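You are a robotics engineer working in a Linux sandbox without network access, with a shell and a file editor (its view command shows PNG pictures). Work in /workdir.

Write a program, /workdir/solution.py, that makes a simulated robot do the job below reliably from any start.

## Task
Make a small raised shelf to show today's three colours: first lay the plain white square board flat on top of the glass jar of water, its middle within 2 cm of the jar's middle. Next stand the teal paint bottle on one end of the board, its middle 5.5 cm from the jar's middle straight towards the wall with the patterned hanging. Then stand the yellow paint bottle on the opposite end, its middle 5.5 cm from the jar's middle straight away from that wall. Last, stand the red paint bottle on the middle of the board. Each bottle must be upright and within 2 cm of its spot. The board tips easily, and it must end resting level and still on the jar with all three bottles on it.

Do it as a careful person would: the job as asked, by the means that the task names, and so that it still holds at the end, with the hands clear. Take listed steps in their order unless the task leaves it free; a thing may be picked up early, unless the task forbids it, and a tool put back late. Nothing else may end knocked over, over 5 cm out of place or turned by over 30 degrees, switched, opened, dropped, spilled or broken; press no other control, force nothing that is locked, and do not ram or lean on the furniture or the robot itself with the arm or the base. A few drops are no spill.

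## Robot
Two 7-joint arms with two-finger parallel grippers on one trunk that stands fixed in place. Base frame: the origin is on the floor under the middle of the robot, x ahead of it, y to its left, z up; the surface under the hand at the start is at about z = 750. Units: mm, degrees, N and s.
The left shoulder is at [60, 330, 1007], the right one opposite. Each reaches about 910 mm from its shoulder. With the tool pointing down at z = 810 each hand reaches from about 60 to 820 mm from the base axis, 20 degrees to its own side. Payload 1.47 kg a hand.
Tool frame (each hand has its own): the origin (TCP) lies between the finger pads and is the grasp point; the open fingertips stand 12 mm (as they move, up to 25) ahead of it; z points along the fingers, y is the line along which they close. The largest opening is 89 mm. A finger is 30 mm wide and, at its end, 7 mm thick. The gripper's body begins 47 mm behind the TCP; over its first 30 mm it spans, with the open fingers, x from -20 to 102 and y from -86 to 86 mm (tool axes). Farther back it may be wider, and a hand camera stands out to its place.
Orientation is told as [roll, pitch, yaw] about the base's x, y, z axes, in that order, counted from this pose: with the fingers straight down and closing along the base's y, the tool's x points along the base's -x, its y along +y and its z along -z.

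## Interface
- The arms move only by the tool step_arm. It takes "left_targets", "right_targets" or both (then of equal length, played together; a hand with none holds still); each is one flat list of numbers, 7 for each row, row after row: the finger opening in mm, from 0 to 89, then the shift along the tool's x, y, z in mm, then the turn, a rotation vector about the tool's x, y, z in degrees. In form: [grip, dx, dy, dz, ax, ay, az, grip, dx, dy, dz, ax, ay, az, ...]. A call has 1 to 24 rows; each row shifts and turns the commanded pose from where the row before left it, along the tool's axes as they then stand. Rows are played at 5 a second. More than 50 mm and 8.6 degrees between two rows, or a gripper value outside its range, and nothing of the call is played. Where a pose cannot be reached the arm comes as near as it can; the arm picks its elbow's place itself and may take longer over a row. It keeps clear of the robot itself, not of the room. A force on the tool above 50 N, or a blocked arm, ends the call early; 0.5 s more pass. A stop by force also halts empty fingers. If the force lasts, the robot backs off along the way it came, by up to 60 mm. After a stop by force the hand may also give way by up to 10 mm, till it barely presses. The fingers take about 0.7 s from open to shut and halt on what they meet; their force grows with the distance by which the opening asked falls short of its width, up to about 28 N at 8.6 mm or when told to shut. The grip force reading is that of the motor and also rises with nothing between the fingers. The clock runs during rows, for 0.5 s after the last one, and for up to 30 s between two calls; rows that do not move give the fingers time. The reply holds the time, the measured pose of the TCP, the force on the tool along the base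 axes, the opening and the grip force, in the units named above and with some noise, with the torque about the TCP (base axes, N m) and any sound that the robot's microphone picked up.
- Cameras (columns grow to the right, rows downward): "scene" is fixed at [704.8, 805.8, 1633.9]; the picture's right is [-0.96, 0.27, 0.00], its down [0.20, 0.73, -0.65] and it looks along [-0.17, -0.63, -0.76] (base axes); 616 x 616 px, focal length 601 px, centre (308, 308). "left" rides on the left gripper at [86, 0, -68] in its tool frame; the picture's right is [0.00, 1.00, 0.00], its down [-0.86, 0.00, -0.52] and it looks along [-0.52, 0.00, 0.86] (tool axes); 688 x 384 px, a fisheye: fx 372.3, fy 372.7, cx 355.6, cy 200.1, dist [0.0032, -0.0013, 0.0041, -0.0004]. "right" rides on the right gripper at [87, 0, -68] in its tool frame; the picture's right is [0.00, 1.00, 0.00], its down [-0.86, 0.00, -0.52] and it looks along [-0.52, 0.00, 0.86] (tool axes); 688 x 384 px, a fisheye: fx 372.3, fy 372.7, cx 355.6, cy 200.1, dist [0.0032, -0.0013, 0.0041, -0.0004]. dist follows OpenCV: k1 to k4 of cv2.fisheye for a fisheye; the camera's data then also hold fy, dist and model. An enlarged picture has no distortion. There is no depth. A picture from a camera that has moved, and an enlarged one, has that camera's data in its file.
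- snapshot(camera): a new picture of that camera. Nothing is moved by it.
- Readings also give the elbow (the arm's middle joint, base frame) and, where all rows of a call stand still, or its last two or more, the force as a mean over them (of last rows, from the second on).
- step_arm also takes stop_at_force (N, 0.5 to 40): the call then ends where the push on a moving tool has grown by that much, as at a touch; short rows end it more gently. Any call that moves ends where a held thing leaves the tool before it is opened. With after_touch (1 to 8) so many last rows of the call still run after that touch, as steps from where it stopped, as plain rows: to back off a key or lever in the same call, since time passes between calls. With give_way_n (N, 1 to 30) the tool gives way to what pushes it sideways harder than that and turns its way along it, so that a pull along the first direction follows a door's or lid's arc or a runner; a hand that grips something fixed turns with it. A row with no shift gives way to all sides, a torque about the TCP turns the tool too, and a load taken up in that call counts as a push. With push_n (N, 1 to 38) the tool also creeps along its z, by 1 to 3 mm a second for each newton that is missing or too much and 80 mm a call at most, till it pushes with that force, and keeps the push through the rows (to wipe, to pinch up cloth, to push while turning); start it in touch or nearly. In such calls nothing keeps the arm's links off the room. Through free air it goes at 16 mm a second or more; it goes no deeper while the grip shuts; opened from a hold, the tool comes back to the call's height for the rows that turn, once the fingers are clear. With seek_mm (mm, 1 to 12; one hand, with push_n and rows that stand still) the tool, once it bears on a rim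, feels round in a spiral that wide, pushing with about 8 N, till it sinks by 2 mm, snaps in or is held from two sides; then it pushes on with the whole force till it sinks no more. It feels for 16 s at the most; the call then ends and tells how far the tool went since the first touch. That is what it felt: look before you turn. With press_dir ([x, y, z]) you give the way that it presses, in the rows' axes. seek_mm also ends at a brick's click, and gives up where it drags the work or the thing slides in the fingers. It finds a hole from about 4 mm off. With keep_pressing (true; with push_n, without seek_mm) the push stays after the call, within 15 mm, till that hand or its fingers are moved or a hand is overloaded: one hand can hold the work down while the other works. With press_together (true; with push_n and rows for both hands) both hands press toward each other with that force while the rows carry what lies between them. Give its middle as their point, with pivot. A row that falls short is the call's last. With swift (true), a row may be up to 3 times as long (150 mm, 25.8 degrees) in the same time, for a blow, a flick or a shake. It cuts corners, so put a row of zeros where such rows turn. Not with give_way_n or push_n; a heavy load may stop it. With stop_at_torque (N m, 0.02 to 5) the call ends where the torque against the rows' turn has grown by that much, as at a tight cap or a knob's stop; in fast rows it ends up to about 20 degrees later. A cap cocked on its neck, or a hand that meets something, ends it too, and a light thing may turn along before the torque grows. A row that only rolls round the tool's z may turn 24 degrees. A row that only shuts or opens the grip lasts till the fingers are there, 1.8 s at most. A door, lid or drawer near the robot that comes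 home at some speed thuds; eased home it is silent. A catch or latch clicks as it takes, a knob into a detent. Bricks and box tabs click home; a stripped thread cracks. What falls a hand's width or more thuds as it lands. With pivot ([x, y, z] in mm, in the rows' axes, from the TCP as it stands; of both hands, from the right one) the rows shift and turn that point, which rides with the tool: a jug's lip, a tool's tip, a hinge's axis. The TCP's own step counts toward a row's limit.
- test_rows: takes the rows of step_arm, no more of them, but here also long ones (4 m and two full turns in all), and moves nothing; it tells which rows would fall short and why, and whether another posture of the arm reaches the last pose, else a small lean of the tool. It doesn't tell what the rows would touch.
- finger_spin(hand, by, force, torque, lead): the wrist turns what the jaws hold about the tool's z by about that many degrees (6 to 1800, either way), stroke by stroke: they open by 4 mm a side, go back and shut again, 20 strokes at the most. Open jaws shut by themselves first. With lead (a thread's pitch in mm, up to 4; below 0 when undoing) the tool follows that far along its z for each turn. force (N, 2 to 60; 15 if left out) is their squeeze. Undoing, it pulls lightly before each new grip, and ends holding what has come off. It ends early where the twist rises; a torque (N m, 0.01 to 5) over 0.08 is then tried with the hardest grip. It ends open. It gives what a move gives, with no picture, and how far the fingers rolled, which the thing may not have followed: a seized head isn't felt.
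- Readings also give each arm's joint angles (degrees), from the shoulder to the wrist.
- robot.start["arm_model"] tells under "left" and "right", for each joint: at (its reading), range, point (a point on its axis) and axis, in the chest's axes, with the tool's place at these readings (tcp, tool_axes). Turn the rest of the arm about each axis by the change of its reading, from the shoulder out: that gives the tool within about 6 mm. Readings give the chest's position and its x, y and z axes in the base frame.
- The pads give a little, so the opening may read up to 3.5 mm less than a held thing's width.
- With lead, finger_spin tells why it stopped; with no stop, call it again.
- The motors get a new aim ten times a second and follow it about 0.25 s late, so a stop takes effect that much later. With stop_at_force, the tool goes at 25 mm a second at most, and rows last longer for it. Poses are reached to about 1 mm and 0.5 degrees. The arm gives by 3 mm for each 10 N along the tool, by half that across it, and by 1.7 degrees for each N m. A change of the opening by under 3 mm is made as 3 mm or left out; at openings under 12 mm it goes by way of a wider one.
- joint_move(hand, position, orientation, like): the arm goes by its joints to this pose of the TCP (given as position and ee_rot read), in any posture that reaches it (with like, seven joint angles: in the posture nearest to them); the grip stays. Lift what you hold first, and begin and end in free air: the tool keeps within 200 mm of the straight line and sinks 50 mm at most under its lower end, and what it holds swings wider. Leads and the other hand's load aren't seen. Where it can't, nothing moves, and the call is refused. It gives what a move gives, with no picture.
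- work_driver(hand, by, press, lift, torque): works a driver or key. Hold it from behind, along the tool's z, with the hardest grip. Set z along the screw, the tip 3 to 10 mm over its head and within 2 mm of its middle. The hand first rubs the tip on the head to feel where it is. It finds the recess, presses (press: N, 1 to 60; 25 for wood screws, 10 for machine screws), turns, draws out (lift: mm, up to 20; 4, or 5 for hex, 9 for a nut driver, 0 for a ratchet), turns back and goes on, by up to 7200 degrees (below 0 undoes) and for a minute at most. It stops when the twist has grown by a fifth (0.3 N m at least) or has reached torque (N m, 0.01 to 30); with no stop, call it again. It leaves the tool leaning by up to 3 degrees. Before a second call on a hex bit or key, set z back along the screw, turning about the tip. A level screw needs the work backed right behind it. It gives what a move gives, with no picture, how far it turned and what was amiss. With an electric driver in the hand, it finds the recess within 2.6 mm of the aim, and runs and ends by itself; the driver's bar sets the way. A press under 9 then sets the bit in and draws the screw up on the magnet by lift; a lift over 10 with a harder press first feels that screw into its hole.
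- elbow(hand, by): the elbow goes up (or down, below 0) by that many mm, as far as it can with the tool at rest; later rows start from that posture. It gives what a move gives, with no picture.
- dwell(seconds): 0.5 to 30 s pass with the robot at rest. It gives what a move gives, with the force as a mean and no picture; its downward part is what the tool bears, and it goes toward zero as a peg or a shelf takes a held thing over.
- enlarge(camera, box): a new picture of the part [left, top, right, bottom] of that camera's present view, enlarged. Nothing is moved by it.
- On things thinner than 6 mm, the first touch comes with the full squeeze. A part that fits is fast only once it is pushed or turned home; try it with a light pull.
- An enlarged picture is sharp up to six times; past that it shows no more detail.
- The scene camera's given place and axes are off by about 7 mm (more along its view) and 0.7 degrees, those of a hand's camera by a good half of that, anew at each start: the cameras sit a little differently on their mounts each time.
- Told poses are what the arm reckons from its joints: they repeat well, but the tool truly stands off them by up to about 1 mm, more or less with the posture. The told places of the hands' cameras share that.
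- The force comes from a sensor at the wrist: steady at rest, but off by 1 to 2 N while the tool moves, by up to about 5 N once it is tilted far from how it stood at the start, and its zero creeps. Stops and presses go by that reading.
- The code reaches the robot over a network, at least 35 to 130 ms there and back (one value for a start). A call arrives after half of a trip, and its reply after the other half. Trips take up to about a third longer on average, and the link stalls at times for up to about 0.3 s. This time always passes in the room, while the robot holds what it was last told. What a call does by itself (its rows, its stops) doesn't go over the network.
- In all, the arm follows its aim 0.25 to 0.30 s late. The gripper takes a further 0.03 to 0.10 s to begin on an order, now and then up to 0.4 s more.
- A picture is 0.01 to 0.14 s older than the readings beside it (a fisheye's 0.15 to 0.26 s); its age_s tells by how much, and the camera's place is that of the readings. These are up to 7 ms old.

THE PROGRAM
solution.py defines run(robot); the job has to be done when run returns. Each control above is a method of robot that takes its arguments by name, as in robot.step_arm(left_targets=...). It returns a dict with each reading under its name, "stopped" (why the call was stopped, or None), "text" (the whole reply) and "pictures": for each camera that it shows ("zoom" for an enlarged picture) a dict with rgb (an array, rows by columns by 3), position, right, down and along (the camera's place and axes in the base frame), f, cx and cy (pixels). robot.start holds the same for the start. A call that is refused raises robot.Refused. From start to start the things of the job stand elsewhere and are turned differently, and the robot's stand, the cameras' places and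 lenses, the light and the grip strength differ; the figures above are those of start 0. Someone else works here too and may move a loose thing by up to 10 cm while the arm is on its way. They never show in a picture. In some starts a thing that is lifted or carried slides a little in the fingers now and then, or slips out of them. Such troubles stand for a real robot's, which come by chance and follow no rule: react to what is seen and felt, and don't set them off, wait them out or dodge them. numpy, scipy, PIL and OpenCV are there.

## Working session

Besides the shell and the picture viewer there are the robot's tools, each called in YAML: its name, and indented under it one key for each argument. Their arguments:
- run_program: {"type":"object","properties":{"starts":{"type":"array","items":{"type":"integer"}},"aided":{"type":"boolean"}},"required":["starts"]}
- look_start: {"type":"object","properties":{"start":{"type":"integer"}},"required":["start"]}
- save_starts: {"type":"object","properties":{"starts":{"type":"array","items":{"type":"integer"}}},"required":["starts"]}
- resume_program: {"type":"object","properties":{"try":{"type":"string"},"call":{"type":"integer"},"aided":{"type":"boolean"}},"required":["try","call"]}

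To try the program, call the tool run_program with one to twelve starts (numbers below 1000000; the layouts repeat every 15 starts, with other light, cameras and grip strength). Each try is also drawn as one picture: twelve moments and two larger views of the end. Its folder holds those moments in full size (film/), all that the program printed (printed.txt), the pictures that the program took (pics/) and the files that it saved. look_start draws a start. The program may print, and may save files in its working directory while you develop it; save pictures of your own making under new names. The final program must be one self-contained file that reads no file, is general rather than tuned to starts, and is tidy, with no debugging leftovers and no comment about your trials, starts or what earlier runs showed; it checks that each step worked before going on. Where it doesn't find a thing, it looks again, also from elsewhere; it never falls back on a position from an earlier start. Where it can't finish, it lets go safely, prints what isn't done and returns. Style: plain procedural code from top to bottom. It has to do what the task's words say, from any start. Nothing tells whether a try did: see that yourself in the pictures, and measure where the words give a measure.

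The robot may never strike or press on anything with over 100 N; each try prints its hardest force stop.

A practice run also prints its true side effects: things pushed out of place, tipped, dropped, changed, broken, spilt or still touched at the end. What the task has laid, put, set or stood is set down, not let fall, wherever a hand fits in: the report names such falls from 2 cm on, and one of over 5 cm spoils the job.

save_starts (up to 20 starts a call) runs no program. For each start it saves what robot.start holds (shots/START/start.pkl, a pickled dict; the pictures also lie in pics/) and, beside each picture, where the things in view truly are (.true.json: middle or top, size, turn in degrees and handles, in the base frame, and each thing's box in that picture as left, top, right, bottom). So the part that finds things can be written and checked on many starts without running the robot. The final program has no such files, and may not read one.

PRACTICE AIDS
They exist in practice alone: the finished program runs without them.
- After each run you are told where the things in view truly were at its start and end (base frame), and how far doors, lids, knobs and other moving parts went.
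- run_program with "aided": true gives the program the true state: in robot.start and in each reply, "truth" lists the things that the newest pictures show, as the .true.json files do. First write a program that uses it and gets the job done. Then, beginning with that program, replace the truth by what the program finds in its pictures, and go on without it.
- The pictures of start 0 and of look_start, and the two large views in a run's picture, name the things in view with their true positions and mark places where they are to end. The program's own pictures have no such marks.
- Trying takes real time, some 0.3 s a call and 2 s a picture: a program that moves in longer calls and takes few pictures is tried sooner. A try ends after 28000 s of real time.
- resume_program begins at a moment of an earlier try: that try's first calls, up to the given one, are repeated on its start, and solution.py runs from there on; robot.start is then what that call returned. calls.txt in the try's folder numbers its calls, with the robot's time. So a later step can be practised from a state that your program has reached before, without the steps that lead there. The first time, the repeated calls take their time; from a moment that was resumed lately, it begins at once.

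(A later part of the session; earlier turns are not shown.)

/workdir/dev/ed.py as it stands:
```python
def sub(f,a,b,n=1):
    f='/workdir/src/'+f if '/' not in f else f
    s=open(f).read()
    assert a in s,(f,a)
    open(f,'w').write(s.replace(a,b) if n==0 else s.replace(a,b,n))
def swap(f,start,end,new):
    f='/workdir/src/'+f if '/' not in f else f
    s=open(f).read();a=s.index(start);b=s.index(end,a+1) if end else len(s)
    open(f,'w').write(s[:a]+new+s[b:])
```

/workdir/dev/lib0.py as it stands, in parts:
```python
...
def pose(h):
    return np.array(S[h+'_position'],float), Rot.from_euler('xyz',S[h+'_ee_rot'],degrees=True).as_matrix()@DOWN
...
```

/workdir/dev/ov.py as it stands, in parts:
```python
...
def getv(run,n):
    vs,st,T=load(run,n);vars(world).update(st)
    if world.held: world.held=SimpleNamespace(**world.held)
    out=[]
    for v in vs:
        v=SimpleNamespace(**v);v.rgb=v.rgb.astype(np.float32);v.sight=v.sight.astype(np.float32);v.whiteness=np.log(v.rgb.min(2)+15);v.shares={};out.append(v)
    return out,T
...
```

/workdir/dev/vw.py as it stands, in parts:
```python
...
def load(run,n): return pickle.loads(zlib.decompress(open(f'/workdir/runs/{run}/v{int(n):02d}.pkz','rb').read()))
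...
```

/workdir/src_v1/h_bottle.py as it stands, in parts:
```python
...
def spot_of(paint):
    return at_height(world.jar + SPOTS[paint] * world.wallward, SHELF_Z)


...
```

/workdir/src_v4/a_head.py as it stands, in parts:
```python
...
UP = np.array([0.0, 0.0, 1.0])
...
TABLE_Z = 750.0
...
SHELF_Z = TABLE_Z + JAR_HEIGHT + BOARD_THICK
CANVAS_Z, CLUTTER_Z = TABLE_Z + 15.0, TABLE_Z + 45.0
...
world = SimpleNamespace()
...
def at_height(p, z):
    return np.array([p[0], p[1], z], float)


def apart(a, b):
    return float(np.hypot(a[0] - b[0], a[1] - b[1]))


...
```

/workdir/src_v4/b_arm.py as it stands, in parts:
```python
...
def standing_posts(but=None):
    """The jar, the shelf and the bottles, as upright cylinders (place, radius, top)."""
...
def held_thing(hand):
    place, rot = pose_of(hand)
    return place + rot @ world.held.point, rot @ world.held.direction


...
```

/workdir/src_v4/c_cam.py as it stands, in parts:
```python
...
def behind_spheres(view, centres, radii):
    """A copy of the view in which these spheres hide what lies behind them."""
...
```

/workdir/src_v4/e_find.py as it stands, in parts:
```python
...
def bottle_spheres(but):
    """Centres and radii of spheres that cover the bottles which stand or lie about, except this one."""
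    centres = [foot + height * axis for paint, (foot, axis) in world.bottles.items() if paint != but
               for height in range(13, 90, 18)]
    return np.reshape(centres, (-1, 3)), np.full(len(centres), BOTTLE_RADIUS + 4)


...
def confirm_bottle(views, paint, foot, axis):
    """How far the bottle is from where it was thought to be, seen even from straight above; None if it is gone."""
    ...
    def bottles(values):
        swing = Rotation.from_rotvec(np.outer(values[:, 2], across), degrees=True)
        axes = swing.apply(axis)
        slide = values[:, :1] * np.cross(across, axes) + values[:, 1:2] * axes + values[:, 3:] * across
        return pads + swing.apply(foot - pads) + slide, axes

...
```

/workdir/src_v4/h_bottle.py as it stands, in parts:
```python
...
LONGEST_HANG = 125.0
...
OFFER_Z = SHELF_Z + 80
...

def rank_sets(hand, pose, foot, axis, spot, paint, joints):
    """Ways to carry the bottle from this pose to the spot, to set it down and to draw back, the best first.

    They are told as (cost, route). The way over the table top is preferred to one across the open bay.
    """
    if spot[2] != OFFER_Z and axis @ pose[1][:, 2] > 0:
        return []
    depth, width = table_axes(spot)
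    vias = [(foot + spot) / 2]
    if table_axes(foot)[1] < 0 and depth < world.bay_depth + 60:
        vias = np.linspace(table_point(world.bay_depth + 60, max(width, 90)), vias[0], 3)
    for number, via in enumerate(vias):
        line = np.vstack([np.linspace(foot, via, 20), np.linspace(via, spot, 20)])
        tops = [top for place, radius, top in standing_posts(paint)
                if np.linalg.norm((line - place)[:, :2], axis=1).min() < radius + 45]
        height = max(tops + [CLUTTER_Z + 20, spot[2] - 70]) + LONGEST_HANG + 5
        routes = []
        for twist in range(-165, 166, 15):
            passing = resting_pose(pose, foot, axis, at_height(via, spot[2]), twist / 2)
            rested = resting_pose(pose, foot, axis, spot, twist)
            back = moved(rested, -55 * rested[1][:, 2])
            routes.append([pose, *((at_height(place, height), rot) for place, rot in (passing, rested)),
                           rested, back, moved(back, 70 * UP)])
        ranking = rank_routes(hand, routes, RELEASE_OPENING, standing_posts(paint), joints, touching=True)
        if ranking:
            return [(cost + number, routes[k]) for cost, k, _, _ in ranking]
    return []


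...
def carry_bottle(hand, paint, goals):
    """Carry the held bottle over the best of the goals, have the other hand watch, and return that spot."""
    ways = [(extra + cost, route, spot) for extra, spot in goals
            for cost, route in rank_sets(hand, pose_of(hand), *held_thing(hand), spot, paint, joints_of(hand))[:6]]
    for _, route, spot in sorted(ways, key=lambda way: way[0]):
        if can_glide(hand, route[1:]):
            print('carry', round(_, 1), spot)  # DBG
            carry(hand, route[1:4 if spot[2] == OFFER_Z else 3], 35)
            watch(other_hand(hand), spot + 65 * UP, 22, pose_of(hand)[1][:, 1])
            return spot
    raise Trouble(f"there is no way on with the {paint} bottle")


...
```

```bash
cd /workdir && python3 - <<'E'
exec(open('/workdir/dev/ed.py').read())
sub('h_bottle.py','''def rank_sets(hand, pose, foot, axis, spot, paint, joints):''','''def passing_height(start, end, paint, least_top):
    """How high the TCP has to be for the held bottle to pass over whatever stands by the way."""
    line = np.linspace(start, end, 20)
    tops = [top for place, radius, top in standing_posts(paint)
            if np.linalg.norm((line - place)[:, :2], axis=1).min() < radius + 45]
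    return max(tops + [least_top]) + LONGEST_HANG


def rank_sets(hand, pose, foot, axis, spot, paint, joints):''')
sub('h_bottle.py','''    They are told as (cost, route). The way over the table top is preferred to one across the open bay.
''','''    They are told as (cost, route). The bottle first rises straight up, clear of what it has to pass.
    The way over the table top is preferred to one across the open bay.
''')
swap('h_bottle.py','''        line = np.vstack([np.linspace(foot, via, 20)''','''        routes = []
        for twist in range(-165''','''        risen = at_height(pose[0], max(pose[0][2], passing_height(foot, via, paint, TABLE_Z))), pose[1]
        height = max(passing_height(end, via, paint, max(CLUTTER_Z + 20, spot[2] - 70)) for end in (foot, spot)) + 5
''')
sub('h_bottle.py','routes.append([pose, *((at_height(place, height)','routes.append([pose, risen, *((at_height(place, height)')
sub('h_bottle.py','route[1:4 if spot[2] == OFFER_Z else 3]','route[1:5 if spot[2] == OFFER_Z else 4]')
E
sed -n '/^def passing_height/,/^def rank_picks/p' src/h_bottle.py
cat > dev/t30.py <<'E'
exec(open('/workdir/dev/ov.py').read())
L=[]
def print(*a): L.append(a)
P=[];N=[]
for k,run in enumerate(sorted(r for r in os.listdir('/workdir/runs') if r>'011')):
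    if k%2!=int(sys.argv[1]): continue
    for f in sorted(glob.glob(f'/workdir/runs/{run}/v*.pkz')):
        n=int(os.path.basename(f)[1:-4]);vs,st,T=load(run,n)
        if not st.get('held') or st['shelf'] is None or 'bottle' not in st['held']['name']: continue
        views,T=getv(run,n);h=world.held.hand;hf=held_thing(h)[0]
        if apart(hf,world.jar)>80: continue
        high=hf[2]>SHELF_Z+30;name=world.held.name.split()[0]
        for p,(foot,axis) in world.bottles.items():
            vv=[behind_spheres(v,*bottle_spheres(p)) for v in views]
            if foot[2]>CLUTTER_Z:
                e=confirm_bottle(vv,p,foot,axis);P.append((high,float(L[-1][2]),float(np.linalg.norm(L[-1][3])),run,n,p))
            elif p=='yellow' or (p=='red' and name=='yellow'):
                confirm_bottle(vv,p,spot_of(p),UP);N.append((high,float(L[-1][2]),float(np.linalg.norm(L[-1][3]))))
for high in (True,False):
    a=[p for p in P if p[0]==high];b=[p for p in N if p[0]==high]
    builtins.print('high',high,'present',len(a),[(p[1],round(p[2]),*p[3:]) for p in sorted(a,key=lambda p:p[1])[:4]],'max err',sorted(round(p[2],1) for p in a)[-4:],'| absent',len(b),[(p[1],round(p[2])) for p in sorted(b,key=lambda p:-p[1])[:6]])
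E
export OMP_NUM_THREADS=1; (python3 dev/t30.py 0 > /tmp/a.txt 2>&1 & python3 dev/t30.py 1 > /tmp/b.txt 2>&1; wait); cat /tmp/a.txt /tmp/b.txt
```

```text
def passing_height(start, end, paint, least_top):
    """How high the TCP has to be for the held bottle to pass over whatever stands by the way."""
    line = np.linspace(start, end, 20)
    tops = [top for place, radius, top in standing_posts(paint)
            if np.linalg.norm((line - place)[:, :2], axis=1).min() < radius + 45]
    return max(tops + [least_top]) + LONGEST_HANG


def rank_sets(hand, pose, foot, axis, spot, paint, joints):
    """Ways to carry the bottle from this pose to the spot, to set it down and to draw back, the best first.

    They are told as (cost, route). The bottle first rises straight up, clear of what it has to pass.
    The way over the table top is preferred to one across the open bay.
    """
    if spot[2] != OFFER_Z and axis @ pose[1][:, 2] > 0:
        return []
    depth, width = table_axes(spot)
    vias = [(foot + spot) / 2]
    if table_axes(foot)[1] < 0 and depth < world.bay_depth + 60:
        vias = np.linspace(table_point(world.bay_depth + 60, max(width, 90)), vias[0], 3)
    for number, via in enumerate(vias):
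        risen = at_height(pose[0], max(pose[0][2], passing_height(foot, via, paint, TABLE_Z))), pose[1]
        height = max(passing_height(end, via, paint, max(CLUTTER_Z + 20, spot[2] - 70)) for end in (foot, spot)) + 5
        routes = []
        for twist in range(-165, 166, 15):
            passing = resting_pose(pose, foot, axis, at_height(via, spot[2]), twist / 2)
            rested = resting_pose(pose, foot, axis, spot, twist)
            back = moved(rested, -55 * rested[1][:, 2])
            routes.append([pose, risen, *((at_height(place, height), rot) for place, rot in (passing, rested)),
                           rested, back, moved(back, 70 * UP)])
        ranking = rank_routes(hand, routes, RELEASE_OPENING, standing_posts(paint), joints, touching=True)
        if ranking:
            return [(cost + number, routes[k]) for cost, k, _, _ in ranking]
    return []


def rank_picks(paint, hands):
high True present 46 [(0.72, 4, '012_start30', 17, 'yellow'), (0.77, 1, '015_start114', 13, 'yellow'), (0.82, 8, '016_start72', 22, 'yellow'), (0.83, 3, '011_start4', 17, 'yellow')] max err [3.5, 4.2, 4.4, 7.8] | absent 29 [(0.43, 43), (0.27, 34), (0.26, 33), (0.24, 6), (0.19, 28), (0.16, 31)]
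high False present 45 [(0.64, 1, '015_start114', 14, 'yellow'), (0.7, 3, '012_start30', 18, 'yellow'), (0.7, 4, '013_start50', 24, 'yellow'), (0.8, 3, '011_start4', 18, 'yellow')] max err [3.2, 4.2, 6.7, 7.8] | absent 28 [(0.29, 38), (0.24, 17), (0.22, 22), (0.2, 9), (0.2, 35), (0.19, 26)]
high True present 44 [(0.7, 3, '012_start39', 18, 'yellow'), (0.75, 3, '016_start60', 23, 'yellow'), (0.78, 3, '011_start9', 30, 'yellow'), (0.88, 2, '011_start9', 11, 'teal')] max err [2.7, 2.8, 3.0, 3.0] | absent 29 [(0.24, 9), (0.23, 18), (0.21, 7), (0.2, 13), (0.16, 15), (0.15, 23)]
high False present 48 [(0.63, 3, '012_start39', 19, 'yellow'), (0.65, 3, '011_start9', 31, 'yellow'), (0.74, 2, '016_start60', 24, 'yellow'), (0.79, 1, '016_start68', 20, 'yellow')] max err [2.9, 3.0, 3.3, 3.4] | absent 35 [(0.43, 46), (0.28, 38), (0.23, 8), (0.21, 25), (0.19, 17), (0.18, 11)]
```

```bash
cd /workdir && ls && wc -l src/* && cat src/h_bottle.py
```

```text
build.sh
dev
pics
runs
shots
solution.py
src
src_v0
src_v1
src_v2
src_v3
src_v4
start0
   89 src/a_head.py
  332 src/b_arm.py
  208 src/c_cam.py
  124 src/d_map.py
  297 src/e_find.py
  107 src/f_look.py
  266 src/g_board.py
  330 src/h_bottle.py
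   94 src/i_run.py
 1847 total
# ---------------------------------------------------------------- the bottles

BOTTLE_OPENING, RELEASE_OPENING = 62, 42
# Grips on a standing bottle: the height on it, how far ahead of the TCP the pads take it, and a cost.
GRIPS = [(54, 5, 0.0), (62, 14, 0.6), (94, 6, 2.5)]
# Grips on a lying bottle: the height on it, whether the fingers point to the cap or to the foot, and a cost.
LYING_GRIPS = [(50, -1, 0.0), (30, -1, 1.5), (35, 1, 0.0), (20, 1, 1.0)]
# A bottle that has slid to the very fingertips hangs this far below the TCP.
LONGEST_HANG = 125.0
# The height of a bottle's foot while it passes from hand to hand.
OFFER_Z = SHELF_Z + 80


def standing_grips(hand, foot, axis):
    """Grips on a bottle that stands or is held out, as (kind, tilt, cost, opening, tool pose)."""
    grips, tilts = [], range(25, 116 if world.held else 71, 15)
    for (height, ahead, cost), tilt, side in product(GRIPS, tilts, range(-75, 76, 15)):
        rot = righting(axis).T @ aim(bearing(foot - shoulder(hand)) + side, tilt, 180)
        grips.append((height, tilt, cost, BOTTLE_OPENING, (foot + height * axis - ahead * rot[:, 2], rot)))
    return grips


def lying_grips(foot, axis, crowded):
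    """Grips across a lying bottle, tilted along it.

    To gain reach they may be rolled round it or, with no other bottle beside it, askew so that it turns.
    """
    kinds = [(0, 0), (-22, 0), (22, 0)] + [(0, skew) for skew in (-45, -25, 25, 45) if not crowded]
    grips = []
    for (roll, skew), (height, way, cost), tilt, camera in product(kinds, LYING_GRIPS, (10, 25, 40, 55), (0, 180)):
        rolling, along = Rotation.from_rotvec(roll * axis, degrees=True).as_matrix(), turn("z", skew) @ axis
        rot, down = rolling @ aim(bearing(way * along), tilt, camera), rolling @ -UP
        corner = 15 * rot[:, 0] * np.sign(rot[:, 0] @ down)
        tips = (foot + height * axis - (corner @ along) * min(tilt / 40, 1) * along
                + (9 - abs(roll) / 4 - corner @ down) * down)
        grips.append(((roll, skew), (tilt, height), cost + abs(roll) / 3 + abs(skew) / 2.5, 46 + 0.8 * abs(skew),
                      (tips - tip_length(33) * rot[:, 2], rot)))
    return grips


def neighbours(paint):
    """The other bottles that stand or lie beside this one, the nearest first."""
    middles = {name: foot + BOTTLE_HEIGHT / 2 * axis for name, (foot, axis) in world.bottles.items()}
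    near = [name for name, middle in middles.items() if middle[2] < SHELF_Z and apart(middle, middles[paint]) < 170]
    return sorted(set(near) - {paint}, key=lambda name: apart(middles[name], middles[paint]))


def as_gripped(pose, foot, axis):
    """The foot and the axis of a bottle once the pads have closed on it and turned it square to them."""
    across, height = pose[1][:, 1], (pose[0] + 15 * pose[1][:, 2] - foot) @ axis
    square = unit(axis - (axis @ across) * across)
    foot = foot + height * (axis - square)
    return foot + ((pose[0] - foot) @ across) * across, square


def pick_route(hand, paint, grip):
    """The poses over the bottle, before it, at it, and with it lifted clear of what stands near."""
    foot, axis = world.bottles[paint]
    near = [top for place, radius, top in standing_posts(paint) if apart(place, foot) < radius + 150]
    clear = max(near + [CLUTTER_Z]) + (LONGEST_HANG if axis[2] > 0.7 else 80)
    before = moved(grip, -55 * grip[1][:, 2])
    hover = at_height(before[0] - 25 * grip[1][:, 2], foot[2] + 80 + 90 * axis[2])
    lifted = at_height(grip[0] + 15 * unit(shoulder(hand) - foot), max(clear, grip[0][2] + 40))
    return [(hover, grip[1]), before, grip, (lifted, grip[1])]


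def resting_pose(pose, foot, axis, spot, twist=0.0):
    """The tool pose that stands a bottle, held like this, on the spot and turned by twist.

    Held out at OFFER_Z, the bottle leans as far as it takes to keep the fingers from pointing up.
    """
    if spot[2] == OFFER_Z:
        axis = unit(axis - max(axis @ pose[1][:, 2], 0) * pose[1][:, 2])
    swing = turn("z", twist) @ righting(axis)
    return spot + swing @ (pose[0] - foot), swing @ pose[1]


def passing_height(start, end, paint, least_top):
    """How high the TCP has to be for the held bottle to pass over whatever stands by the way."""
    line = np.linspace(start, end, 20)
    tops = [top for place, radius, top in standing_posts(paint)
            if np.linalg.norm((line - place)[:, :2], axis=1).min() < radius + 45]
    return max(tops + [least_top]) + LONGEST_HANG


def rank_sets(hand, pose, foot, axis, spot, paint, joints):
    """Ways to carry the bottle from this pose to the spot, to set it down and to draw back, the best first.

    They are told as (cost, route). The bottle first rises straight up, clear of what it has to pass.
    The way over the table top is preferred to one across the open bay.
    """
    if spot[2] != OFFER_Z and axis @ pose[1][:, 2] > 0:
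        return []
    depth, width = table_axes(spot)
    vias = [(foot + spot) / 2]
    if table_axes(foot)[1] < 0 and depth < world.bay_depth + 60:
        vias = np.linspace(table_point(world.bay_depth + 60, max(width, 90)), vias[0], 3)
    for number, via in enumerate(vias):
        risen = at_height(pose[0], max(pose[0][2], passing_height(foot, via, paint, TABLE_Z))), pose[1]
        height = max(passing_height(end, via, paint, max(CLUTTER_Z + 20, spot[2] - 70)) for end in (foot, spot)) + 5
        routes = []
        for twist in range(-165, 166, 15):
            passing = resting_pose(pose, foot, axis, at_height(via, spot[2]), twist / 2)
            rested = resting_pose(pose, foot, axis, spot, twist)
            back = moved(rested, -55 * rested[1][:, 2])
            routes.append([pose, risen, *((at_height(place, height), rot) for place, rot in (passing, rested)),
                           rested, back, moved(back, 70 * UP)])
        ranking = rank_routes(hand, routes, RELEASE_OPENING, standing_posts(paint), joints, touching=True)
        if ranking:
            return [(cost + number, routes[k]) for cost, k, _, _ in ranking]
    return []


def rank_picks(paint, hands):
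    """Ways to pick the bottle up, the best first; grips of a kind that has missed it cost more."""
    foot, axis = world.bottles[paint]
    stands, picks = lean_of(axis) < 65, []
    for hand in hands:
        grips = standing_grips(hand, foot, axis) if stands else lying_grips(foot, axis, neighbours(paint))
        routes, taken = [pick_route(hand, paint, grip[-1]) for grip in grips], []
        for cost, number, first, last in rank_routes(hand, routes, BOTTLE_OPENING, standing_posts(paint), touching=True,
                                                     clutter_z=CLUTTER_Z if stands else CANVAS_Z + 5):
            kind, tilt, extra, opening, _ = grips[number]
            alike = [joints for other, joints in taken if other == (kind, tilt)]
            if len(alike) < 3 and all(np.abs(first - joints).max() > 40 for joints in alike):
                taken.append(((kind, tilt), first))
                picks.append(SimpleNamespace(
                    cost=cost + extra + 4 * world.misses.count((paint, kind)), hand=hand, kind=kind,
                    opening=opening, route=routes[number], first=first, last=last))
    return sorted(picks, key=lambda pick: pick.cost)


def goals_for(paint, start, its_turn):
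    """Where a bottle may be taken, as (cost, spot): the shelf in its turn, the free table, or the other hand."""
    places = table_point(*np.mgrid[80:450:20, 80:600:20].reshape(2, -1))
    free = (cell_value(world.to_clutter, places) > 55) & (np.linalg.norm((places - start)[:, :2], axis=1) > 60)
    for place, radius, _ in standing_posts(paint):
        free &= post_gap(places, place, radius, 2000) > 65
    spots = []
    for place in sorted(places[free], key=lambda place: max(apart(place, shoulder(hand)) for hand in HANDS)):
        if len(spots) < 4 and all(apart(place, spot) > 100 for spot in spots):
            spots.append(place)
    return [(0, aim_of(paint))] * its_turn + [(10, at_height(spot, z)) for z in (TABLE_Z, OFFER_Z) for spot in spots]


def best_pick(paint, goals):
    """The pick that leads on best to one of the goals; or None."""
    picks, least, best = rank_picks(paint, HANDS)[:60], np.inf, None
    for (extra, spot), pick in product(goals, picks):
        if extra + pick.cost + 2 < least:
            grip, lifted = pick.route[2:]
            foot, axis = as_gripped(grip, *world.bottles[paint])
            ways = rank_sets(pick.hand, lifted, foot + lifted[0] - grip[0], axis, spot, paint, pick.last)
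            if ways and extra + pick.cost + ways[0][0] < least:
                least, best = extra + pick.cost + ways[0][0], pick
                best.spot = spot  # DBG
    if best: print('plan', paint, best.hand, best.kind, round(lean_of(-best.route[2][1][:, 2])), round(least, 1), best.spot)  # DBG
    return best


def seek_bottle(hand, paint):
    """Look aslant at where the bottle was, and find it near there."""
    place = world.bottles[paint][0] + 40 * UP
    watch(hand, place, 45, paint=paint)
    world.bottles[paint] = need(find_bottle(glance(place, 220), paint, place), paint + " bottle")
    dbg_state()  # DBG


def reach_bottle(paint, pick):
    """Follow the route to the bottle, correcting it by sight, and grip; tells whether the fingers hold it."""
    hand, (foot, axis) = pick.hand, world.bottles[paint]
    for pose in pick.route[1:3]:
        rest()
        error = np.zeros(3) if world.held else confirm_bottle([snap(hand)], paint, foot, axis)
        if error is None:
            return False
        world.bottles[paint] = foot + error, axis
        dbg_state()  # DBG
        if not approach(hand, [moved(pose, error)], 4):
            if np.linalg.norm(pose_of(hand)[0] - pick.route[2][0] - error) > 5:
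                return False
            shift(hand, 1.5 * UP)
    return 22 < set_fingers(hand, pick.opening - 12, 0, 0, 0) < 35


def pick_bottle(paint, pick):
    """Grip the bottle where it rests or in the other hand, and lift it; tells whether the hand holds it."""
    hand, (hover, before, grip, lifted) = pick.hand, pick.route
    set_fingers(hand, pick.opening)
    need(enter_route(hand, [pick.route], [(0, 0, pick.first, None)]), f"way to the {paint} bottle")
    if not reach_bottle(paint, pick):
        print('miss', world.reading[hand + "_width"])  # DBG
        set_fingers(hand, 45, pick.opening)
        if np.linalg.norm(pose_of(hand)[0] - grip[0]) < 45:
            world.misses.append((paint, pick.kind))
            shift(hand, before[0] - grip[0], 15)
        glide(hand, [moved(hover, 40 * UP)], 15)
        return False
    print('grip', world.reading[hand + "_width"], world.reading["clock"])  # DBG
    if world.held:
        giver = world.held.hand
        let_go(giver, 42, 55)
        shift(giver, -75 * pose_of(giver)[1][:, 2], 15)
        park(giver)
    world.taken_from = pick.route if grip[0][2] < OFFER_Z else None
    take_hold(hand, paint + " bottle", *as_gripped(pose_of(hand), *world.bottles.pop(paint)))
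    carry(hand, [moved(pose_of(hand), lifted[0] - grip[0])], 25)
    return True


def carry_bottle(hand, paint, goals):
    """Carry the held bottle over the best of the goals, have the other hand watch, and return that spot."""
    ways = [(extra + cost, route, spot) for extra, spot in goals
            for cost, route in rank_sets(hand, pose_of(hand), *held_thing(hand), spot, paint, joints_of(hand))[:6]]
    for _, route, spot in sorted(ways, key=lambda way: way[0]):
        if can_glide(hand, route[1:]):
            print('carry', round(_, 1), spot)  # DBG
            carry(hand, route[1:5 if spot[2] == OFFER_Z else 4], 35)
            watch(other_hand(hand), spot + 65 * UP, 22, pose_of(hand)[1][:, 1])
            return spot
    raise Trouble(f"there is no way on with the {paint} bottle")


def measure_held_bottle(hand, paint):
    """See how the bottle sits in the fingers, if need be from other sides; returns the views."""
    for slope in (None, 35, 10):
        foot, axis = held_thing(hand)
        middle = foot + BOTTLE_HEIGHT / 2 * axis
        if slope:
            watch(other_hand(hand), middle, slope)
        views = glance(middle, 220)
        check_hold(hand)
        bottle = fit_held_bottle(views, paint, pose_of(hand), foot, axis)
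        if bottle is not None:
            dbg_bottle(paint, *bottle)  # DBG
            take_hold(hand, paint + " bottle", *bottle)
            return views
    raise Trouble(f"the {paint} bottle can't be seen in the hand")


def hand_over(giver, paint):
    """Have the other hand try to take the bottle that this one holds out."""
    measure_held_bottle(giver, paint)
    world.bottles[paint] = held_thing(giver)
    picks = rank_picks(paint, [other_hand(giver)])
    print('takes', [(p.kind, round(p.cost, 1)) for p in picks[:5]])  # DBG
    if not picks or not pick_bottle(paint, picks[0]):
        park(other_hand(giver))
        del world.bottles[paint]


def stand_bottle(hand, paint, spot):
    """Straighten the held bottle by sight, lower it till the spot bears it, let go and draw back.

    Tells whether it did; there may be no room for the hand, as the bottle turns out to be held.
    """
    for _ in range(6):
        views = measure_held_bottle(hand, paint)
        if spot[2] == SHELF_Z:
            measure_shelf(views)
        now = pose_of(hand)
        rested = resting_pose(now, *held_thing(hand), spot)
        level = at_height(rested[0], max(now[0][2], rested[0][2] + 10)), rested[1]
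        back = moved(rested, -55 * rested[1][:, 2])
        route = [now, level, rested, back, moved(back, 70 * UP)]
        if not rank_routes(hand, [route], RELEASE_OPENING - 4, standing_posts(), joints_of(hand), touching=True):
            print('no room')  # DBG
            carry(hand, [(at_height(now[0], max(now[0][2], rested[0][2] + 60)), now[1])], 15)
            return False
        glide(hand, [level, moved(rested, 10 * UP)], 10, stop_at_force=2.5)
        check_hold(hand)
        swing = np.degrees(Rotation.from_matrix(now[1].T @ rested[1]).magnitude())
        settled = now[0][2] < rested[0][2] + 20 and apart(now[0], rested[0]) < 9 and swing < 6
        if settled and feel_down(hand, rested[0][2], 1):
            check_hold(hand)
            world.bottles[paint] = held_thing(hand)
            let_go(hand, *world.reading[hand + "_width"] + np.array([5, 9, 13]))
            glide(hand, route[3:], 15)
            return True
    raise Trouble(f"the {paint} bottle did not come to rest")


def inspect_shelf(hand):
    """Look across the row, and note where the board and the bottles on it are."""
    middle = at_height(world.jar, SHELF_Z + 30)
    watch(hand, middle, 25, world.leftward)
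    views = glance(middle, 220)
    measure_shelf(views)
    for paint, (foot, _) in world.bottles.items():
        if foot[2] > CLUTTER_Z:
            world.bottles[paint] = need(find_bottle(views, paint, foot), paint + " bottle")
    dbg_state()  # DBG


def deliver_bottle(paint, goals):
    """Stand the held bottle on one of the goals, if need be by way of the other hand, and see how it stands."""
    for _ in range(6):
        hand, helper = world.held.hand, other_hand(world.held.hand)
        spot = carry_bottle(hand, paint, goals)
        if spot[2] == OFFER_Z:
            hand_over(hand, paint)
        elif stand_bottle(hand, paint, spot):
            park(hand)
            if spot[2] == SHELF_Z:
                inspect_shelf(helper)
            else:
                seek_bottle(helper, paint)
            park(helper)
            return
        else:
            park(helper)
        goals = [(cost + 6 * (place is spot), place) for cost, place in goals]
    raise Trouble(f"the {paint} bottle could not be set down")


def place_bottle(paint):
    """One step towards having the bottle on the shelf; if it can't be picked, a bottle beside it is moved away."""
    for name in [paint] + neighbours(paint):
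        goals = goals_for(name, world.bottles[paint][0], name == paint)
        pick = best_pick(name, goals)
        if pick:
            break
    else:
        raise Trouble(f"no hand can move the {paint} bottle")
    if pick_bottle(name, pick):
        deliver_bottle(name, goals)
    else:
        seek_bottle(pick.hand, name)
```

```bash
cd /workdir && cat build.sh && cat src/a_head.py src/b_arm.py src/i_run.py
```

```text
#!/bin/bash
cd /workdir
if [ "$1" = final ]; then cat src/[a-y]_*.py | grep -v '# DBG$' | sed 's/except world.robot.Refused as e:/except world.robot.Refused:/' > solution.py
else cat src/[a-y]_*.py dev/dbg.py > solution.py; fi
python3 -m pyflakes solution.py 2>/dev/null; python3 -c "import ast;ast.parse(open('solution.py').read())"; wc -l solution.py
"""Lay the white board on the water jar and stand three paint bottles on it.

The board is wider than the jaws, so it is slid part way over a free edge of
the table and pinched by its faces.  Units: mm, degrees, N; base frame.
"""
from itertools import combinations, product
from types import SimpleNamespace

import cv2
import numpy as np
from scipy import ndimage
from scipy.optimize import least_squares
from scipy.spatial.transform import Rotation

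HANDS = ("left", "right")
SIDE = {"left": 1, "right": -1}
UP = np.array([0.0, 0.0, 1.0])
FINGERS_DOWN = np.diag([-1.0, 1.0, -1.0])

TABLE_Z = 750.0
BOARD_HALF, BOARD_THICK = 75.0, 4.0
JAR_RADIUS, JAR_HEIGHT = 38.0, 92.0
BOTTLE_RADIUS, BOTTLE_HEIGHT = 16.5, 98.0
BOARD_Z = TABLE_Z + BOARD_THICK / 2
SHELF_Z = TABLE_Z + JAR_HEIGHT + BOARD_THICK
CANVAS_Z, CLUTTER_Z = TABLE_Z + 15.0, TABLE_Z + 45.0

# How far from the jar's middle, towards the wall, each thing belongs.
SPOTS = {"board": 0.0, "teal": 55.0, "yellow": -55.0, "red": 0.0}
# The teal bottle stands alone at first. These few millimetres keep the board well from tipping then.
LEEWAY = {"board": -5.0, "teal": -7.0, "yellow": -1.0, "red": -4.0}

world = SimpleNamespace()


class Trouble(Exception):
    """A step did not work; the text says which."""


# ---------------------------------------------------------------- geometry

def unit(v):
    return v / (np.linalg.norm(v, axis=-1, keepdims=True) + 1e-12)


def heading(angle):
    return np.array([np.cos(np.radians(angle)), np.sin(np.radians(angle)), 0.0])


def bearing(v):
    return np.degrees(np.arctan2(v[1], v[0]))


def at_height(p, z):
    return np.array([p[0], p[1], z], float)


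def apart(a, b):
    return float(np.hypot(a[0] - b[0], a[1] - b[1]))


def lean_of(axis):
    return np.degrees(np.arccos(np.clip(axis[2], -1, 1)))


def turn(axis, angle):
    return Rotation.from_euler(axis, angle, degrees=True).as_matrix()


def righting(axis):
    """The shortest turn that sets this axis upright."""
    return Rotation.from_rotvec(unit(np.cross(axis, UP)) * lean_of(axis), degrees=True).as_matrix()


def aim(yaw, tilt, roll):
    """Tool axes with the fingers leaning by tilt towards yaw; roll 180 puts the camera on top."""
    return turn("z", yaw) @ turn("y", -tilt) @ FINGERS_DOWN @ turn("z", roll)


def moved(pose, way):
    return pose[0] + way, pose[1]


def between(a, b, share):
    """The pose that lies this share of the way from pose a to pose b."""
    swing = Rotation.from_matrix(np.swapaxes(a[1], -1, -2) @ b[1]).as_rotvec()
    return a[0] + (b[0] - a[0]) * share, a[1] @ Rotation.from_rotvec(swing * share).as_matrix()


# ---------------------------------------------------------------- model of the arms

def forward(hand, joints):
    """Tool places, tool axes, joint points and joint axes for rows of joint angles."""
    model = world.arm_model[hand]
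    rot = np.tile(np.array(world.reading["chest axes"], float).T, (len(joints), 1, 1))
    shift = np.tile(np.array(world.reading["chest position"], float), (len(joints), 1))
    points, axes = [], []
    for axis, point, angle in zip(unit(np.array(model["axis"])), np.array(model["point"]),
                                  np.radians(joints - model["at"]).T):
        points.append(rot @ point + shift)
        axes.append(rot @ axis)
        step = Rotation.from_rotvec(np.outer(angle, axis)).as_matrix()
        shift = points[-1] - rot @ step @ point
        rot = rot @ step
    return (rot @ np.array(model["tcp"]) + shift, rot @ np.array(model["tool_axes"]).T,
            np.stack(points, 1), np.stack(axes, 1))


def inverse(hand, places, rots, joints, rounds):
    """Joint angles near the given ones that reach the poses, and which of them do."""
    low, high = np.array(world.arm_model[hand]["range"]).T + [[3], [-3]]
    for left in range(rounds, -1, -1):
        place, rot, points, axes = forward(hand, joints)
        miss = np.hstack([(places - place) / 300, Rotation.from_matrix(rots @ rot.transpose(0, 2, 1)).as_rotvec()])
        if left == 0:
            return joints, np.linalg.norm(miss, axis=1) < 0.01
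        jacobian = np.concatenate([np.cross(axes, place[:, None] - points) / 300, axes], 2).transpose(0, 2, 1)
        ease = 0.08 * (left > 2) * ((low + high - 2 * joints) / (high - low)) ** 5
        miss -= (jacobian @ ease[..., None])[..., 0]
        pull = np.linalg.solve(jacobian @ jacobian.transpose(0, 2, 1) + 1e-3 * np.eye(6), miss[..., None])
        step = np.degrees((jacobian.transpose(0, 2, 1) @ pull)[..., 0] + ease)
        step *= np.minimum(1, 25 / (np.abs(step).max(1, keepdims=True) + 1e-9))
        joints = np.clip(joints + step, low, high)


def tip_length(opening):
    """How far the fingertips stand ahead of the TCP."""
    return np.interp(opening, [0, 25, 50, 70, 89], [25, 25, 23, 19, 12])


def hand_spheres(opening):
    """Spheres (x, y, z, radius) in the tool frame that cover the gripper; the first 16 are the finger ends."""
    tip, pad = tip_length(opening), opening / 2
    spheres = [(x, s * (pad + r), tip - back, r) for s in (-1, 1) for x in (-10, 10)
               for back, r in ((5, 4.5), (15, 6), (27, 7), (39, 7))]
    for s in (-1, 1):
        spheres += [(0, s * (pad + 13), tip - 52, 14), (0, s * (pad + 28), tip - 75, 15),
                    (0, s * 34, -66, 21), (0, s * 24, -92, 30)]
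    spheres += [(0, 0, -66, 21), (0, 0, -122, 45), (0, 0, -165, 48), (-36, 0, -102, 26),
                (87, 0, -78, 24), (60, 0, -108, 14)]
    return np.array(spheres, float)


def arm_spheres(hand, joints, opening):
    """Centres and radii of spheres over the gripper, the wrist, the forearm and the elbow, in this order."""
    place, rot, points, axes = forward(hand, joints)
    gripper = hand_spheres(opening)
    elbow, wrist = points[:, 3], points[:, 4]
    forearm = axes[:, 4] * ((elbow - wrist) * axes[:, 4]).sum(1, keepdims=True)
    links = [place - 205 * rot[..., 2], place - 245 * rot[..., 2]]
    links += [wrist + share * forearm for share in (0, 0.2, 0.4, 0.6, 0.8, 1)] + [elbow, points[:, 2]]
    centres = np.concatenate([place[:, None] + gripper[:, :3] @ rot.transpose(0, 2, 1), np.stack(links, 1)], 1)
    return centres, np.r_[gripper[:, 3], 50, 50, np.full(8, 62.0)]


def post_gap(points, place, radius, top):
    """Distance from points to an upright cylinder."""
    out = np.hypot(points[..., 0] - place[0], points[..., 1] - place[1]) - radius
    over = points[..., 2] - top
    return np.where(out > 0, np.hypot(out, np.maximum(over, 0)), np.maximum(out, over))


def clearance(hand, joints, opening, posts, touching=False, clutter_z=CLUTTER_Z):
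    """Least gap between the arm and the room, the robot and the posts; the links need more, the fingers less."""
    centres, radii = arm_spheres(hand, joints, opening)
    x, y, z = np.moveaxis(centres, -1, 0)
    gap = surface_gap(centres, clutter_z)
    if touching:
        gap[:, :16] = 1e3
    for post in posts:
        gap = np.minimum(gap, post_gap(centres, *post))
    plate = np.linalg.norm(np.maximum([np.abs(x - 20) - 150, np.abs(y) - 465, z - 742], 0), axis=0)
    gap = np.minimum(gap, np.minimum(plate, post_gap(centres, (-70, 0), 25, 2000)))
    for name in HANDS:
        part = slice(0, -4 if name == hand else None)
        gap[:, part] = np.minimum(gap[:, part], post_gap(centres[:, part], shoulder(name), 70, 1075))
    other = other_hand(hand)
    for centre, radius in zip(*spheres_now(other, 0 if world.held and world.held.hand == other else 16)):
        gap = np.minimum(gap, np.linalg.norm(centres - centre, axis=-1) - radius - 15 * (radius > 10))
    return ((gap - radii - 20 * (radii > 49)) * np.where(radii < 10, 2, 1)).min(1)


def spheres_now(hand, first=0):
    centres, radii = arm_spheres(hand, joints_of(hand)[None], world.reading[hand + "_width"])
    return centres[0, first:], radii[first:]


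def shoulder(hand):
    return np.array(world.arm_model[hand]["point"][0]) + world.reading["chest position"]


def other_hand(hand):
    return HANDS[1 - HANDS.index(hand)]


def standing_posts(but=None):
    """The jar, the shelf and the bottles, as upright cylinders (place, radius, top)."""
    posts = [(foot + axis * height, BOTTLE_RADIUS, foot[2] + axis[2] * BOTTLE_HEIGHT + (1 - axis[2]) * BOTTLE_RADIUS)
             for paint, (foot, axis) in world.bottles.items() if paint != but
             for height in ((0,) if lean_of(axis) < 10 else (12, 49, 86))]
    if world.jar is not None:
        posts.append((world.jar, JAR_RADIUS, TABLE_Z + JAR_HEIGHT))
    if world.shelf is not None:
        posts.append((world.shelf[:3], BOARD_HALF * 2 ** 0.5, SHELF_Z))
    return posts


def rank_routes(hand, routes, opening, posts, joints=None, **allowance):
    """Try each route (a list of tool poses) from several postures.

    Returns (cost, route number, first joints, last joints) for those that are clear, the best first.
    When the same trouble keeps coming up, the costs are shuffled a little so that other ways get their turn.
    """
    if joints is None:
        seeds = [joints_of(hand)] + [
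            np.array([SIDE[hand] * swing, lean, -SIDE[hand] * swing, 100, twist, bend, spin])
            for (swing, lean), (twist, bend), spin
            in product([(0, 10), (70, -30), (-70, 50)], [(0, 60), (90, 40), (-90, 40)], [-100, 100])]
    else:
        seeds = [joints]
    if not routes:
        return []
    places, rots = (np.array([[pose[part] for pose in route] for route in routes]) for part in (0, 1))
    in_reach = np.linalg.norm(places - 215 * rots[..., 2] - shoulder(hand), axis=-1).max(1) < 800
    if not in_reach.any():
        return []
    number = np.repeat(np.flatnonzero(in_reach), len(seeds))
    first = now = np.tile(seeds, (in_reach.sum(), 1))
    low, high = np.array(world.arm_model[hand]["range"]).T
    gap, slack, strain = (np.full(len(now), value) for value in (1e3, 1e3, 0.0))
    stages = [(0, 1.0)] + [(k, share) for k in range(1, len(routes[0])) for share in (0.25, 0.5, 0.75, 1.0)]
    for k, share in stages:
        ends = [(places[number, end], rots[number, end]) for end in (max(k - 1, 0), k)]
        new, good = inverse(hand, *between(*ends, share), now, 8 if k else 40)
        if k:
            good &= np.abs(new - now).max(1) < 70
        else:
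            first = new
        gap = np.minimum(gap, clearance(hand, new, opening, posts, **allowance))
        slack = np.minimum(slack, np.minimum(np.minimum(new - low, high - new).min(1), new[:, 3] - 38))
        points = forward(hand, new)[2]
        strain = np.maximum(strain, np.maximum(1150 - points[:, 3, 2], 0) / 150
                            + np.maximum(12 - np.abs(new[:, 5]), 0) / 15)
        good &= (gap > 4) & (slack > -8)
        number, first, now, gap, slack, strain = (v[good] for v in (number, first, new, gap, slack, strain))
        if not len(number):
            return []
    cost = (40 / (np.minimum(gap, 50) + 3) + np.maximum(25 - slack, 0) / 10 + strain
            + np.abs(first - joints_of(hand)).sum(1) / 400 + world.variety * world.dice.random(len(gap)))
    return [(cost[i], number[i], first[i], now[i]) for i in np.argsort(cost)]


# ---------------------------------------------------------------- moving

def note(reply):
    world.reading.update(reply)
    return reply


def joints_of(hand):
    return np.array(world.reading[hand + "_joint angles"], float)


def pose_of(hand):
    rot = Rotation.from_euler("xyz", world.reading[hand + "_ee_rot"], degrees=True).as_matrix()
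    return np.array(world.reading[hand + "_position"], float), rot @ FINGERS_DOWN


def rows_through(hand, poses, step, swing=7.0):
    """Rows that lead straight from pose to pose, beginning where the hand stands."""
    rows, last = [], pose_of(hand)
    for pose in poses:
        way = pose[0] - last[0]
        twist = Rotation.from_matrix(last[1].T @ pose[1]).as_rotvec(degrees=True)
        count = int(max(np.linalg.norm(way) / step, np.linalg.norm(twist) / swing)) + 1
        for k in range(count):
            rows.append([world.opening[hand], *between(last, pose, k / count)[1].T @ way / count, *twist / count])
        last = pose
    return rows


def targets(hand, rows):
    return {hand + "_targets": [float(value) for row in rows for value in row]}


def glide(hand, poses, step=35.0, **options):
    """Move straight through the poses; returns why the move stopped early, or None."""
    rows = rows_through(hand, poses, step) + [[world.opening[hand]] + [0] * 6]
    for start in range(0, len(rows), 24):
        reply = note(world.robot.step_arm(**targets(hand, rows[start:start + 24]), **options))
        if reply["stopped"]:
            return reply["stopped"]
    return None


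def shift(hand, way, step=25.0, **options):
    return glide(hand, [moved(pose_of(hand), way)], step, **options)


def approach(hand, poses, force):
    """Move slowly through the poses, ready to stop at a touch; tells whether the hand got through."""
    for pose in poses:
        last = None
        while glide(hand, [pose], 15, stop_at_force=force):
            print('  touch', (pose_of(hand)[0] - pose[0]).round(1), world.reading[hand + "_wrist_force"])  # DBG
            if last is not None and np.linalg.norm(pose_of(hand)[0] - last) < 5:
                return False
            last = pose_of(hand)[0]
    return True


def feel_down(hand, height, force):
    """Lower the hand till it bears on something, which is expected with the TCP at this height."""
    last = None
    for _ in range(5):
        if not shift(hand, (height - 8 - pose_of(hand)[0][2]) * UP, 2.0, stop_at_force=force):
            return False
        now = pose_of(hand)[0][2]
        print('  felt', round(now - height, 1), world.reading[hand + "_wrist_force"])  # DBG
        if now < height + 3 or (last is not None and last - now < 1.5):
            return True
        last = now
    return False


def set_fingers(hand, *openings):
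    """Go through these openings, one row each, and return the width that is reached."""
    if openings == (world.opening[hand],):
        return world.reading[hand + "_width"]
    world.opening[hand] = openings[-1]
    rows = [[opening] + [0] * 6 for opening in openings + openings[-1:]]
    note(world.robot.step_arm(**targets(hand, rows)))
    return world.reading[hand + "_width"]


def can_glide(hand, poses):
    rows = rows_through(hand, poses, 400.0, 60.0)
    return "fall short" not in world.robot.test_rows(**targets(hand, rows))["text"]


def swing_to(hand, pose, joints):
    """Go by the joints to a pose in free air, if the way there is clear."""
    way = np.linspace(joints_of(hand), joints, 24)
    gaps = clearance(hand, way, world.opening[hand], standing_posts())
    if gaps.min() < min(25, gaps[0] - 2, gaps[-1] - 2):
        return False
    orientation = Rotation.from_matrix(pose[1] @ FINGERS_DOWN).as_euler("xyz", degrees=True)
    try:
        note(world.robot.joint_move(hand=hand, position=pose[0].tolist(), orientation=orientation.tolist(),
                                    like=joints.tolist()))
    except world.robot.Refused as e:
        print('refused', e)  # DBG
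        return False
    return np.linalg.norm(pose_of(hand)[0] - pose[0]) < 10


def enter_route(hand, routes, ranking):
    """Bring the hand to the head of the best route that the robot can follow; returns its number."""
    for attempt in range(2):
        tried = []
        for _, number, joints, _ in ranking:
            if len(tried) == 8:
                break
            if any(number == n and np.abs(joints - q).max() < 30 for n, q in tried):
                continue
            tried.append((number, joints))
            route = routes[number]
            if swing_to(hand, route[0], joints) and (len(route) == 1 or can_glide(hand, route[1:])):
                print('enter', hand, number, np.round(joints), 'tries', attempt, len(tried))  # DBG
                return number
        if attempt == 0 and ranking:
            park(hand, by_detour=False)
    return None


def park(hand, by_detour=True):
    """Fold the hand away, high up before its own shoulder."""
    place = at_height(shoulder(hand), 1090) + [290, 90 * SIDE[hand], 0]
    if np.linalg.norm(pose_of(hand)[0] - place) < 20:
        return
    routes = [[(place, aim(15 * SIDE[hand], 10, roll))] for roll in (90, 135, 180, 225, 270)]
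    for _ in range(3 if by_detour else 1):
        for _, number, joints, _ in rank_routes(hand, routes, world.opening[hand], standing_posts())[:20]:
            if swing_to(hand, routes[number][0], joints):
                return
        here = pose_of(hand)[0]
        shift(hand, 70 * UP + 0.2 * (place - here), stop_at_force=15)


def take_hold(hand, name, point, direction):
    """Note a point and a direction of the held thing in the tool's frame."""
    place, rot = pose_of(hand)
    world.held = SimpleNamespace(hand=hand, name=name, point=(point - place) @ rot, direction=direction @ rot)


def held_thing(hand):
    place, rot = pose_of(hand)
    return place + rot @ world.held.point, rot @ world.held.direction


def check_hold(hand):
    if world.reading[hand + "_width"] < (1.5 if world.held.name == "board" else 18):
        name, world.held = world.held.name, None
        raise Trouble(f"the {name} slipped out of the fingers")


def carry(hand, poses, step, **options):
    stopped = glide(hand, poses, step, **options)
    if stopped:
        print('carry stopped', stopped, world.reading[hand + "_width"], pose_of(hand)[0], world.reading["clock"])  # DBG
        rest()
    check_hold(hand)
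    if stopped:
        raise Trouble(f"the {world.held.name} could not be carried on")


def let_go(hand, *openings):
    set_fingers(hand, *openings)
    world.held = None


# ---------------------------------------------------------------- the job

def wake(robot):
    """Start with nothing known of the room, and note how each hand's camera is mounted."""
    vars(world).clear()
    vars(world).update(
        robot=robot, reading=dict(robot.start), arm_model=robot.start["arm_model"], mount={},
        opening={hand: 89 for hand in HANDS}, mount_error={name: np.zeros(6) for name in (*HANDS, "scene")},
        jar=None, board=None, shelf=None, bottles={}, misses=[], held=None, taken_from=None,
        corner=None, to_table=None, variety=0, dice=np.random.default_rng(0))
    for hand in HANDS:
        (place, rot), picture = pose_of(hand), robot.start["pictures"][hand]
        axes = np.column_stack([picture[key] for key in ("right", "down", "along")])
        world.mount[hand] = (picture["position"] - place) @ rot, rot.T @ Rotation.from_matrix(axes).as_matrix()


def steps_left():
    """The things that are not yet in their places, in the order of the task."""
    if world.shelf is None:
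        return list(SPOTS)
    steps = ["board"] if apart(world.shelf, world.jar) > 20 else []
    for paint in PAINTS:
        foot, axis = world.bottles.get(paint, (world.jar, UP))
        if abs(foot[2] - SHELF_Z) > 10 or lean_of(axis) > 8 or apart(foot, spot_of(paint)) > 17:
            steps.append(paint)
    return steps


def set_aside(hand):
    """Stand a held bottle on a free place of the table."""
    name = world.held.name.split()[0]
    if name in PAINTS:
        world.bottles.pop(name, None)
        carry(hand, [moved(pose_of(hand), 60 * UP)], 15)
        deliver_bottle(name, goals_for(name, pose_of(hand)[0], False))


def put_back(hand):
    """Lower what the hand holds where it was taken from, or else right here, and let go once it is borne."""
    if world.taken_from:
        _, _, grip, lifted = world.taken_from
        height = SHELF_Z + BOTTLE_HEIGHT + LONGEST_HANG
        high = [(at_height(place, height), rot) for place, rot in (pose_of(hand), lifted)]
        if can_glide(hand, [*high, grip]):
            carry(hand, [*high, moved(grip, 40 * UP)], 20)
    if approach(hand, [(at_height(pose_of(hand)[0], TABLE_Z - 10), pose_of(hand)[1])], 2):
        raise Trouble(f"there is nothing to put the {world.held.name} on")
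    let_go(hand, *world.reading[hand + "_width"] + np.array([6, 14]))


def recover():
    """Empty the hands, draw them back and look at everything anew."""
    for set_down in (set_aside, put_back):
        try:
            if world.held:
                park(other_hand(world.held.hand))
                set_down(world.held.hand)
        except Trouble as trouble:
            print(f"While putting down: {trouble}.")
    if world.held:
        raise Trouble(f"the {world.held.name} can't be let go safely")
    for hand in HANDS:
        place, rot = pose_of(hand)
        if place[2] < SHELF_Z + 130:
            glide(hand, [(place - 60 * rot[:, 2], rot), (at_height(place - 60 * rot[:, 2], SHELF_Z + 180), rot)], 20)
    study_room()


def run(robot):
    wake(robot)
    dbg_wake()  # DBG
    troubles = []
    try:
        study_room()
        for _ in range(24):
            if not steps_left() or len(troubles) == 8:
                break
            step = steps_left()[0]
            print('==', step, world.reading["clock"])  # DBG
            if step == "board" and world.shelf is not None:
                raise Trouble("the board lies off the middle of the jar")
            try:
                if step == "board":
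                    place_board()
                else:
                    place_bottle(step)
            except (Trouble, robot.Refused) as trouble:
                print(f"Trying again: {trouble}.")
                world.variety = min(troubles.count(str(trouble)), 2)
                troubles.append(str(trouble))
                recover()
    except (Trouble, robot.Refused) as trouble:
        print(f"Giving up: {trouble}.")
    print("Not done: " + ", ".join(steps_left()) + "." if steps_left() else "The shelf stands.")
```

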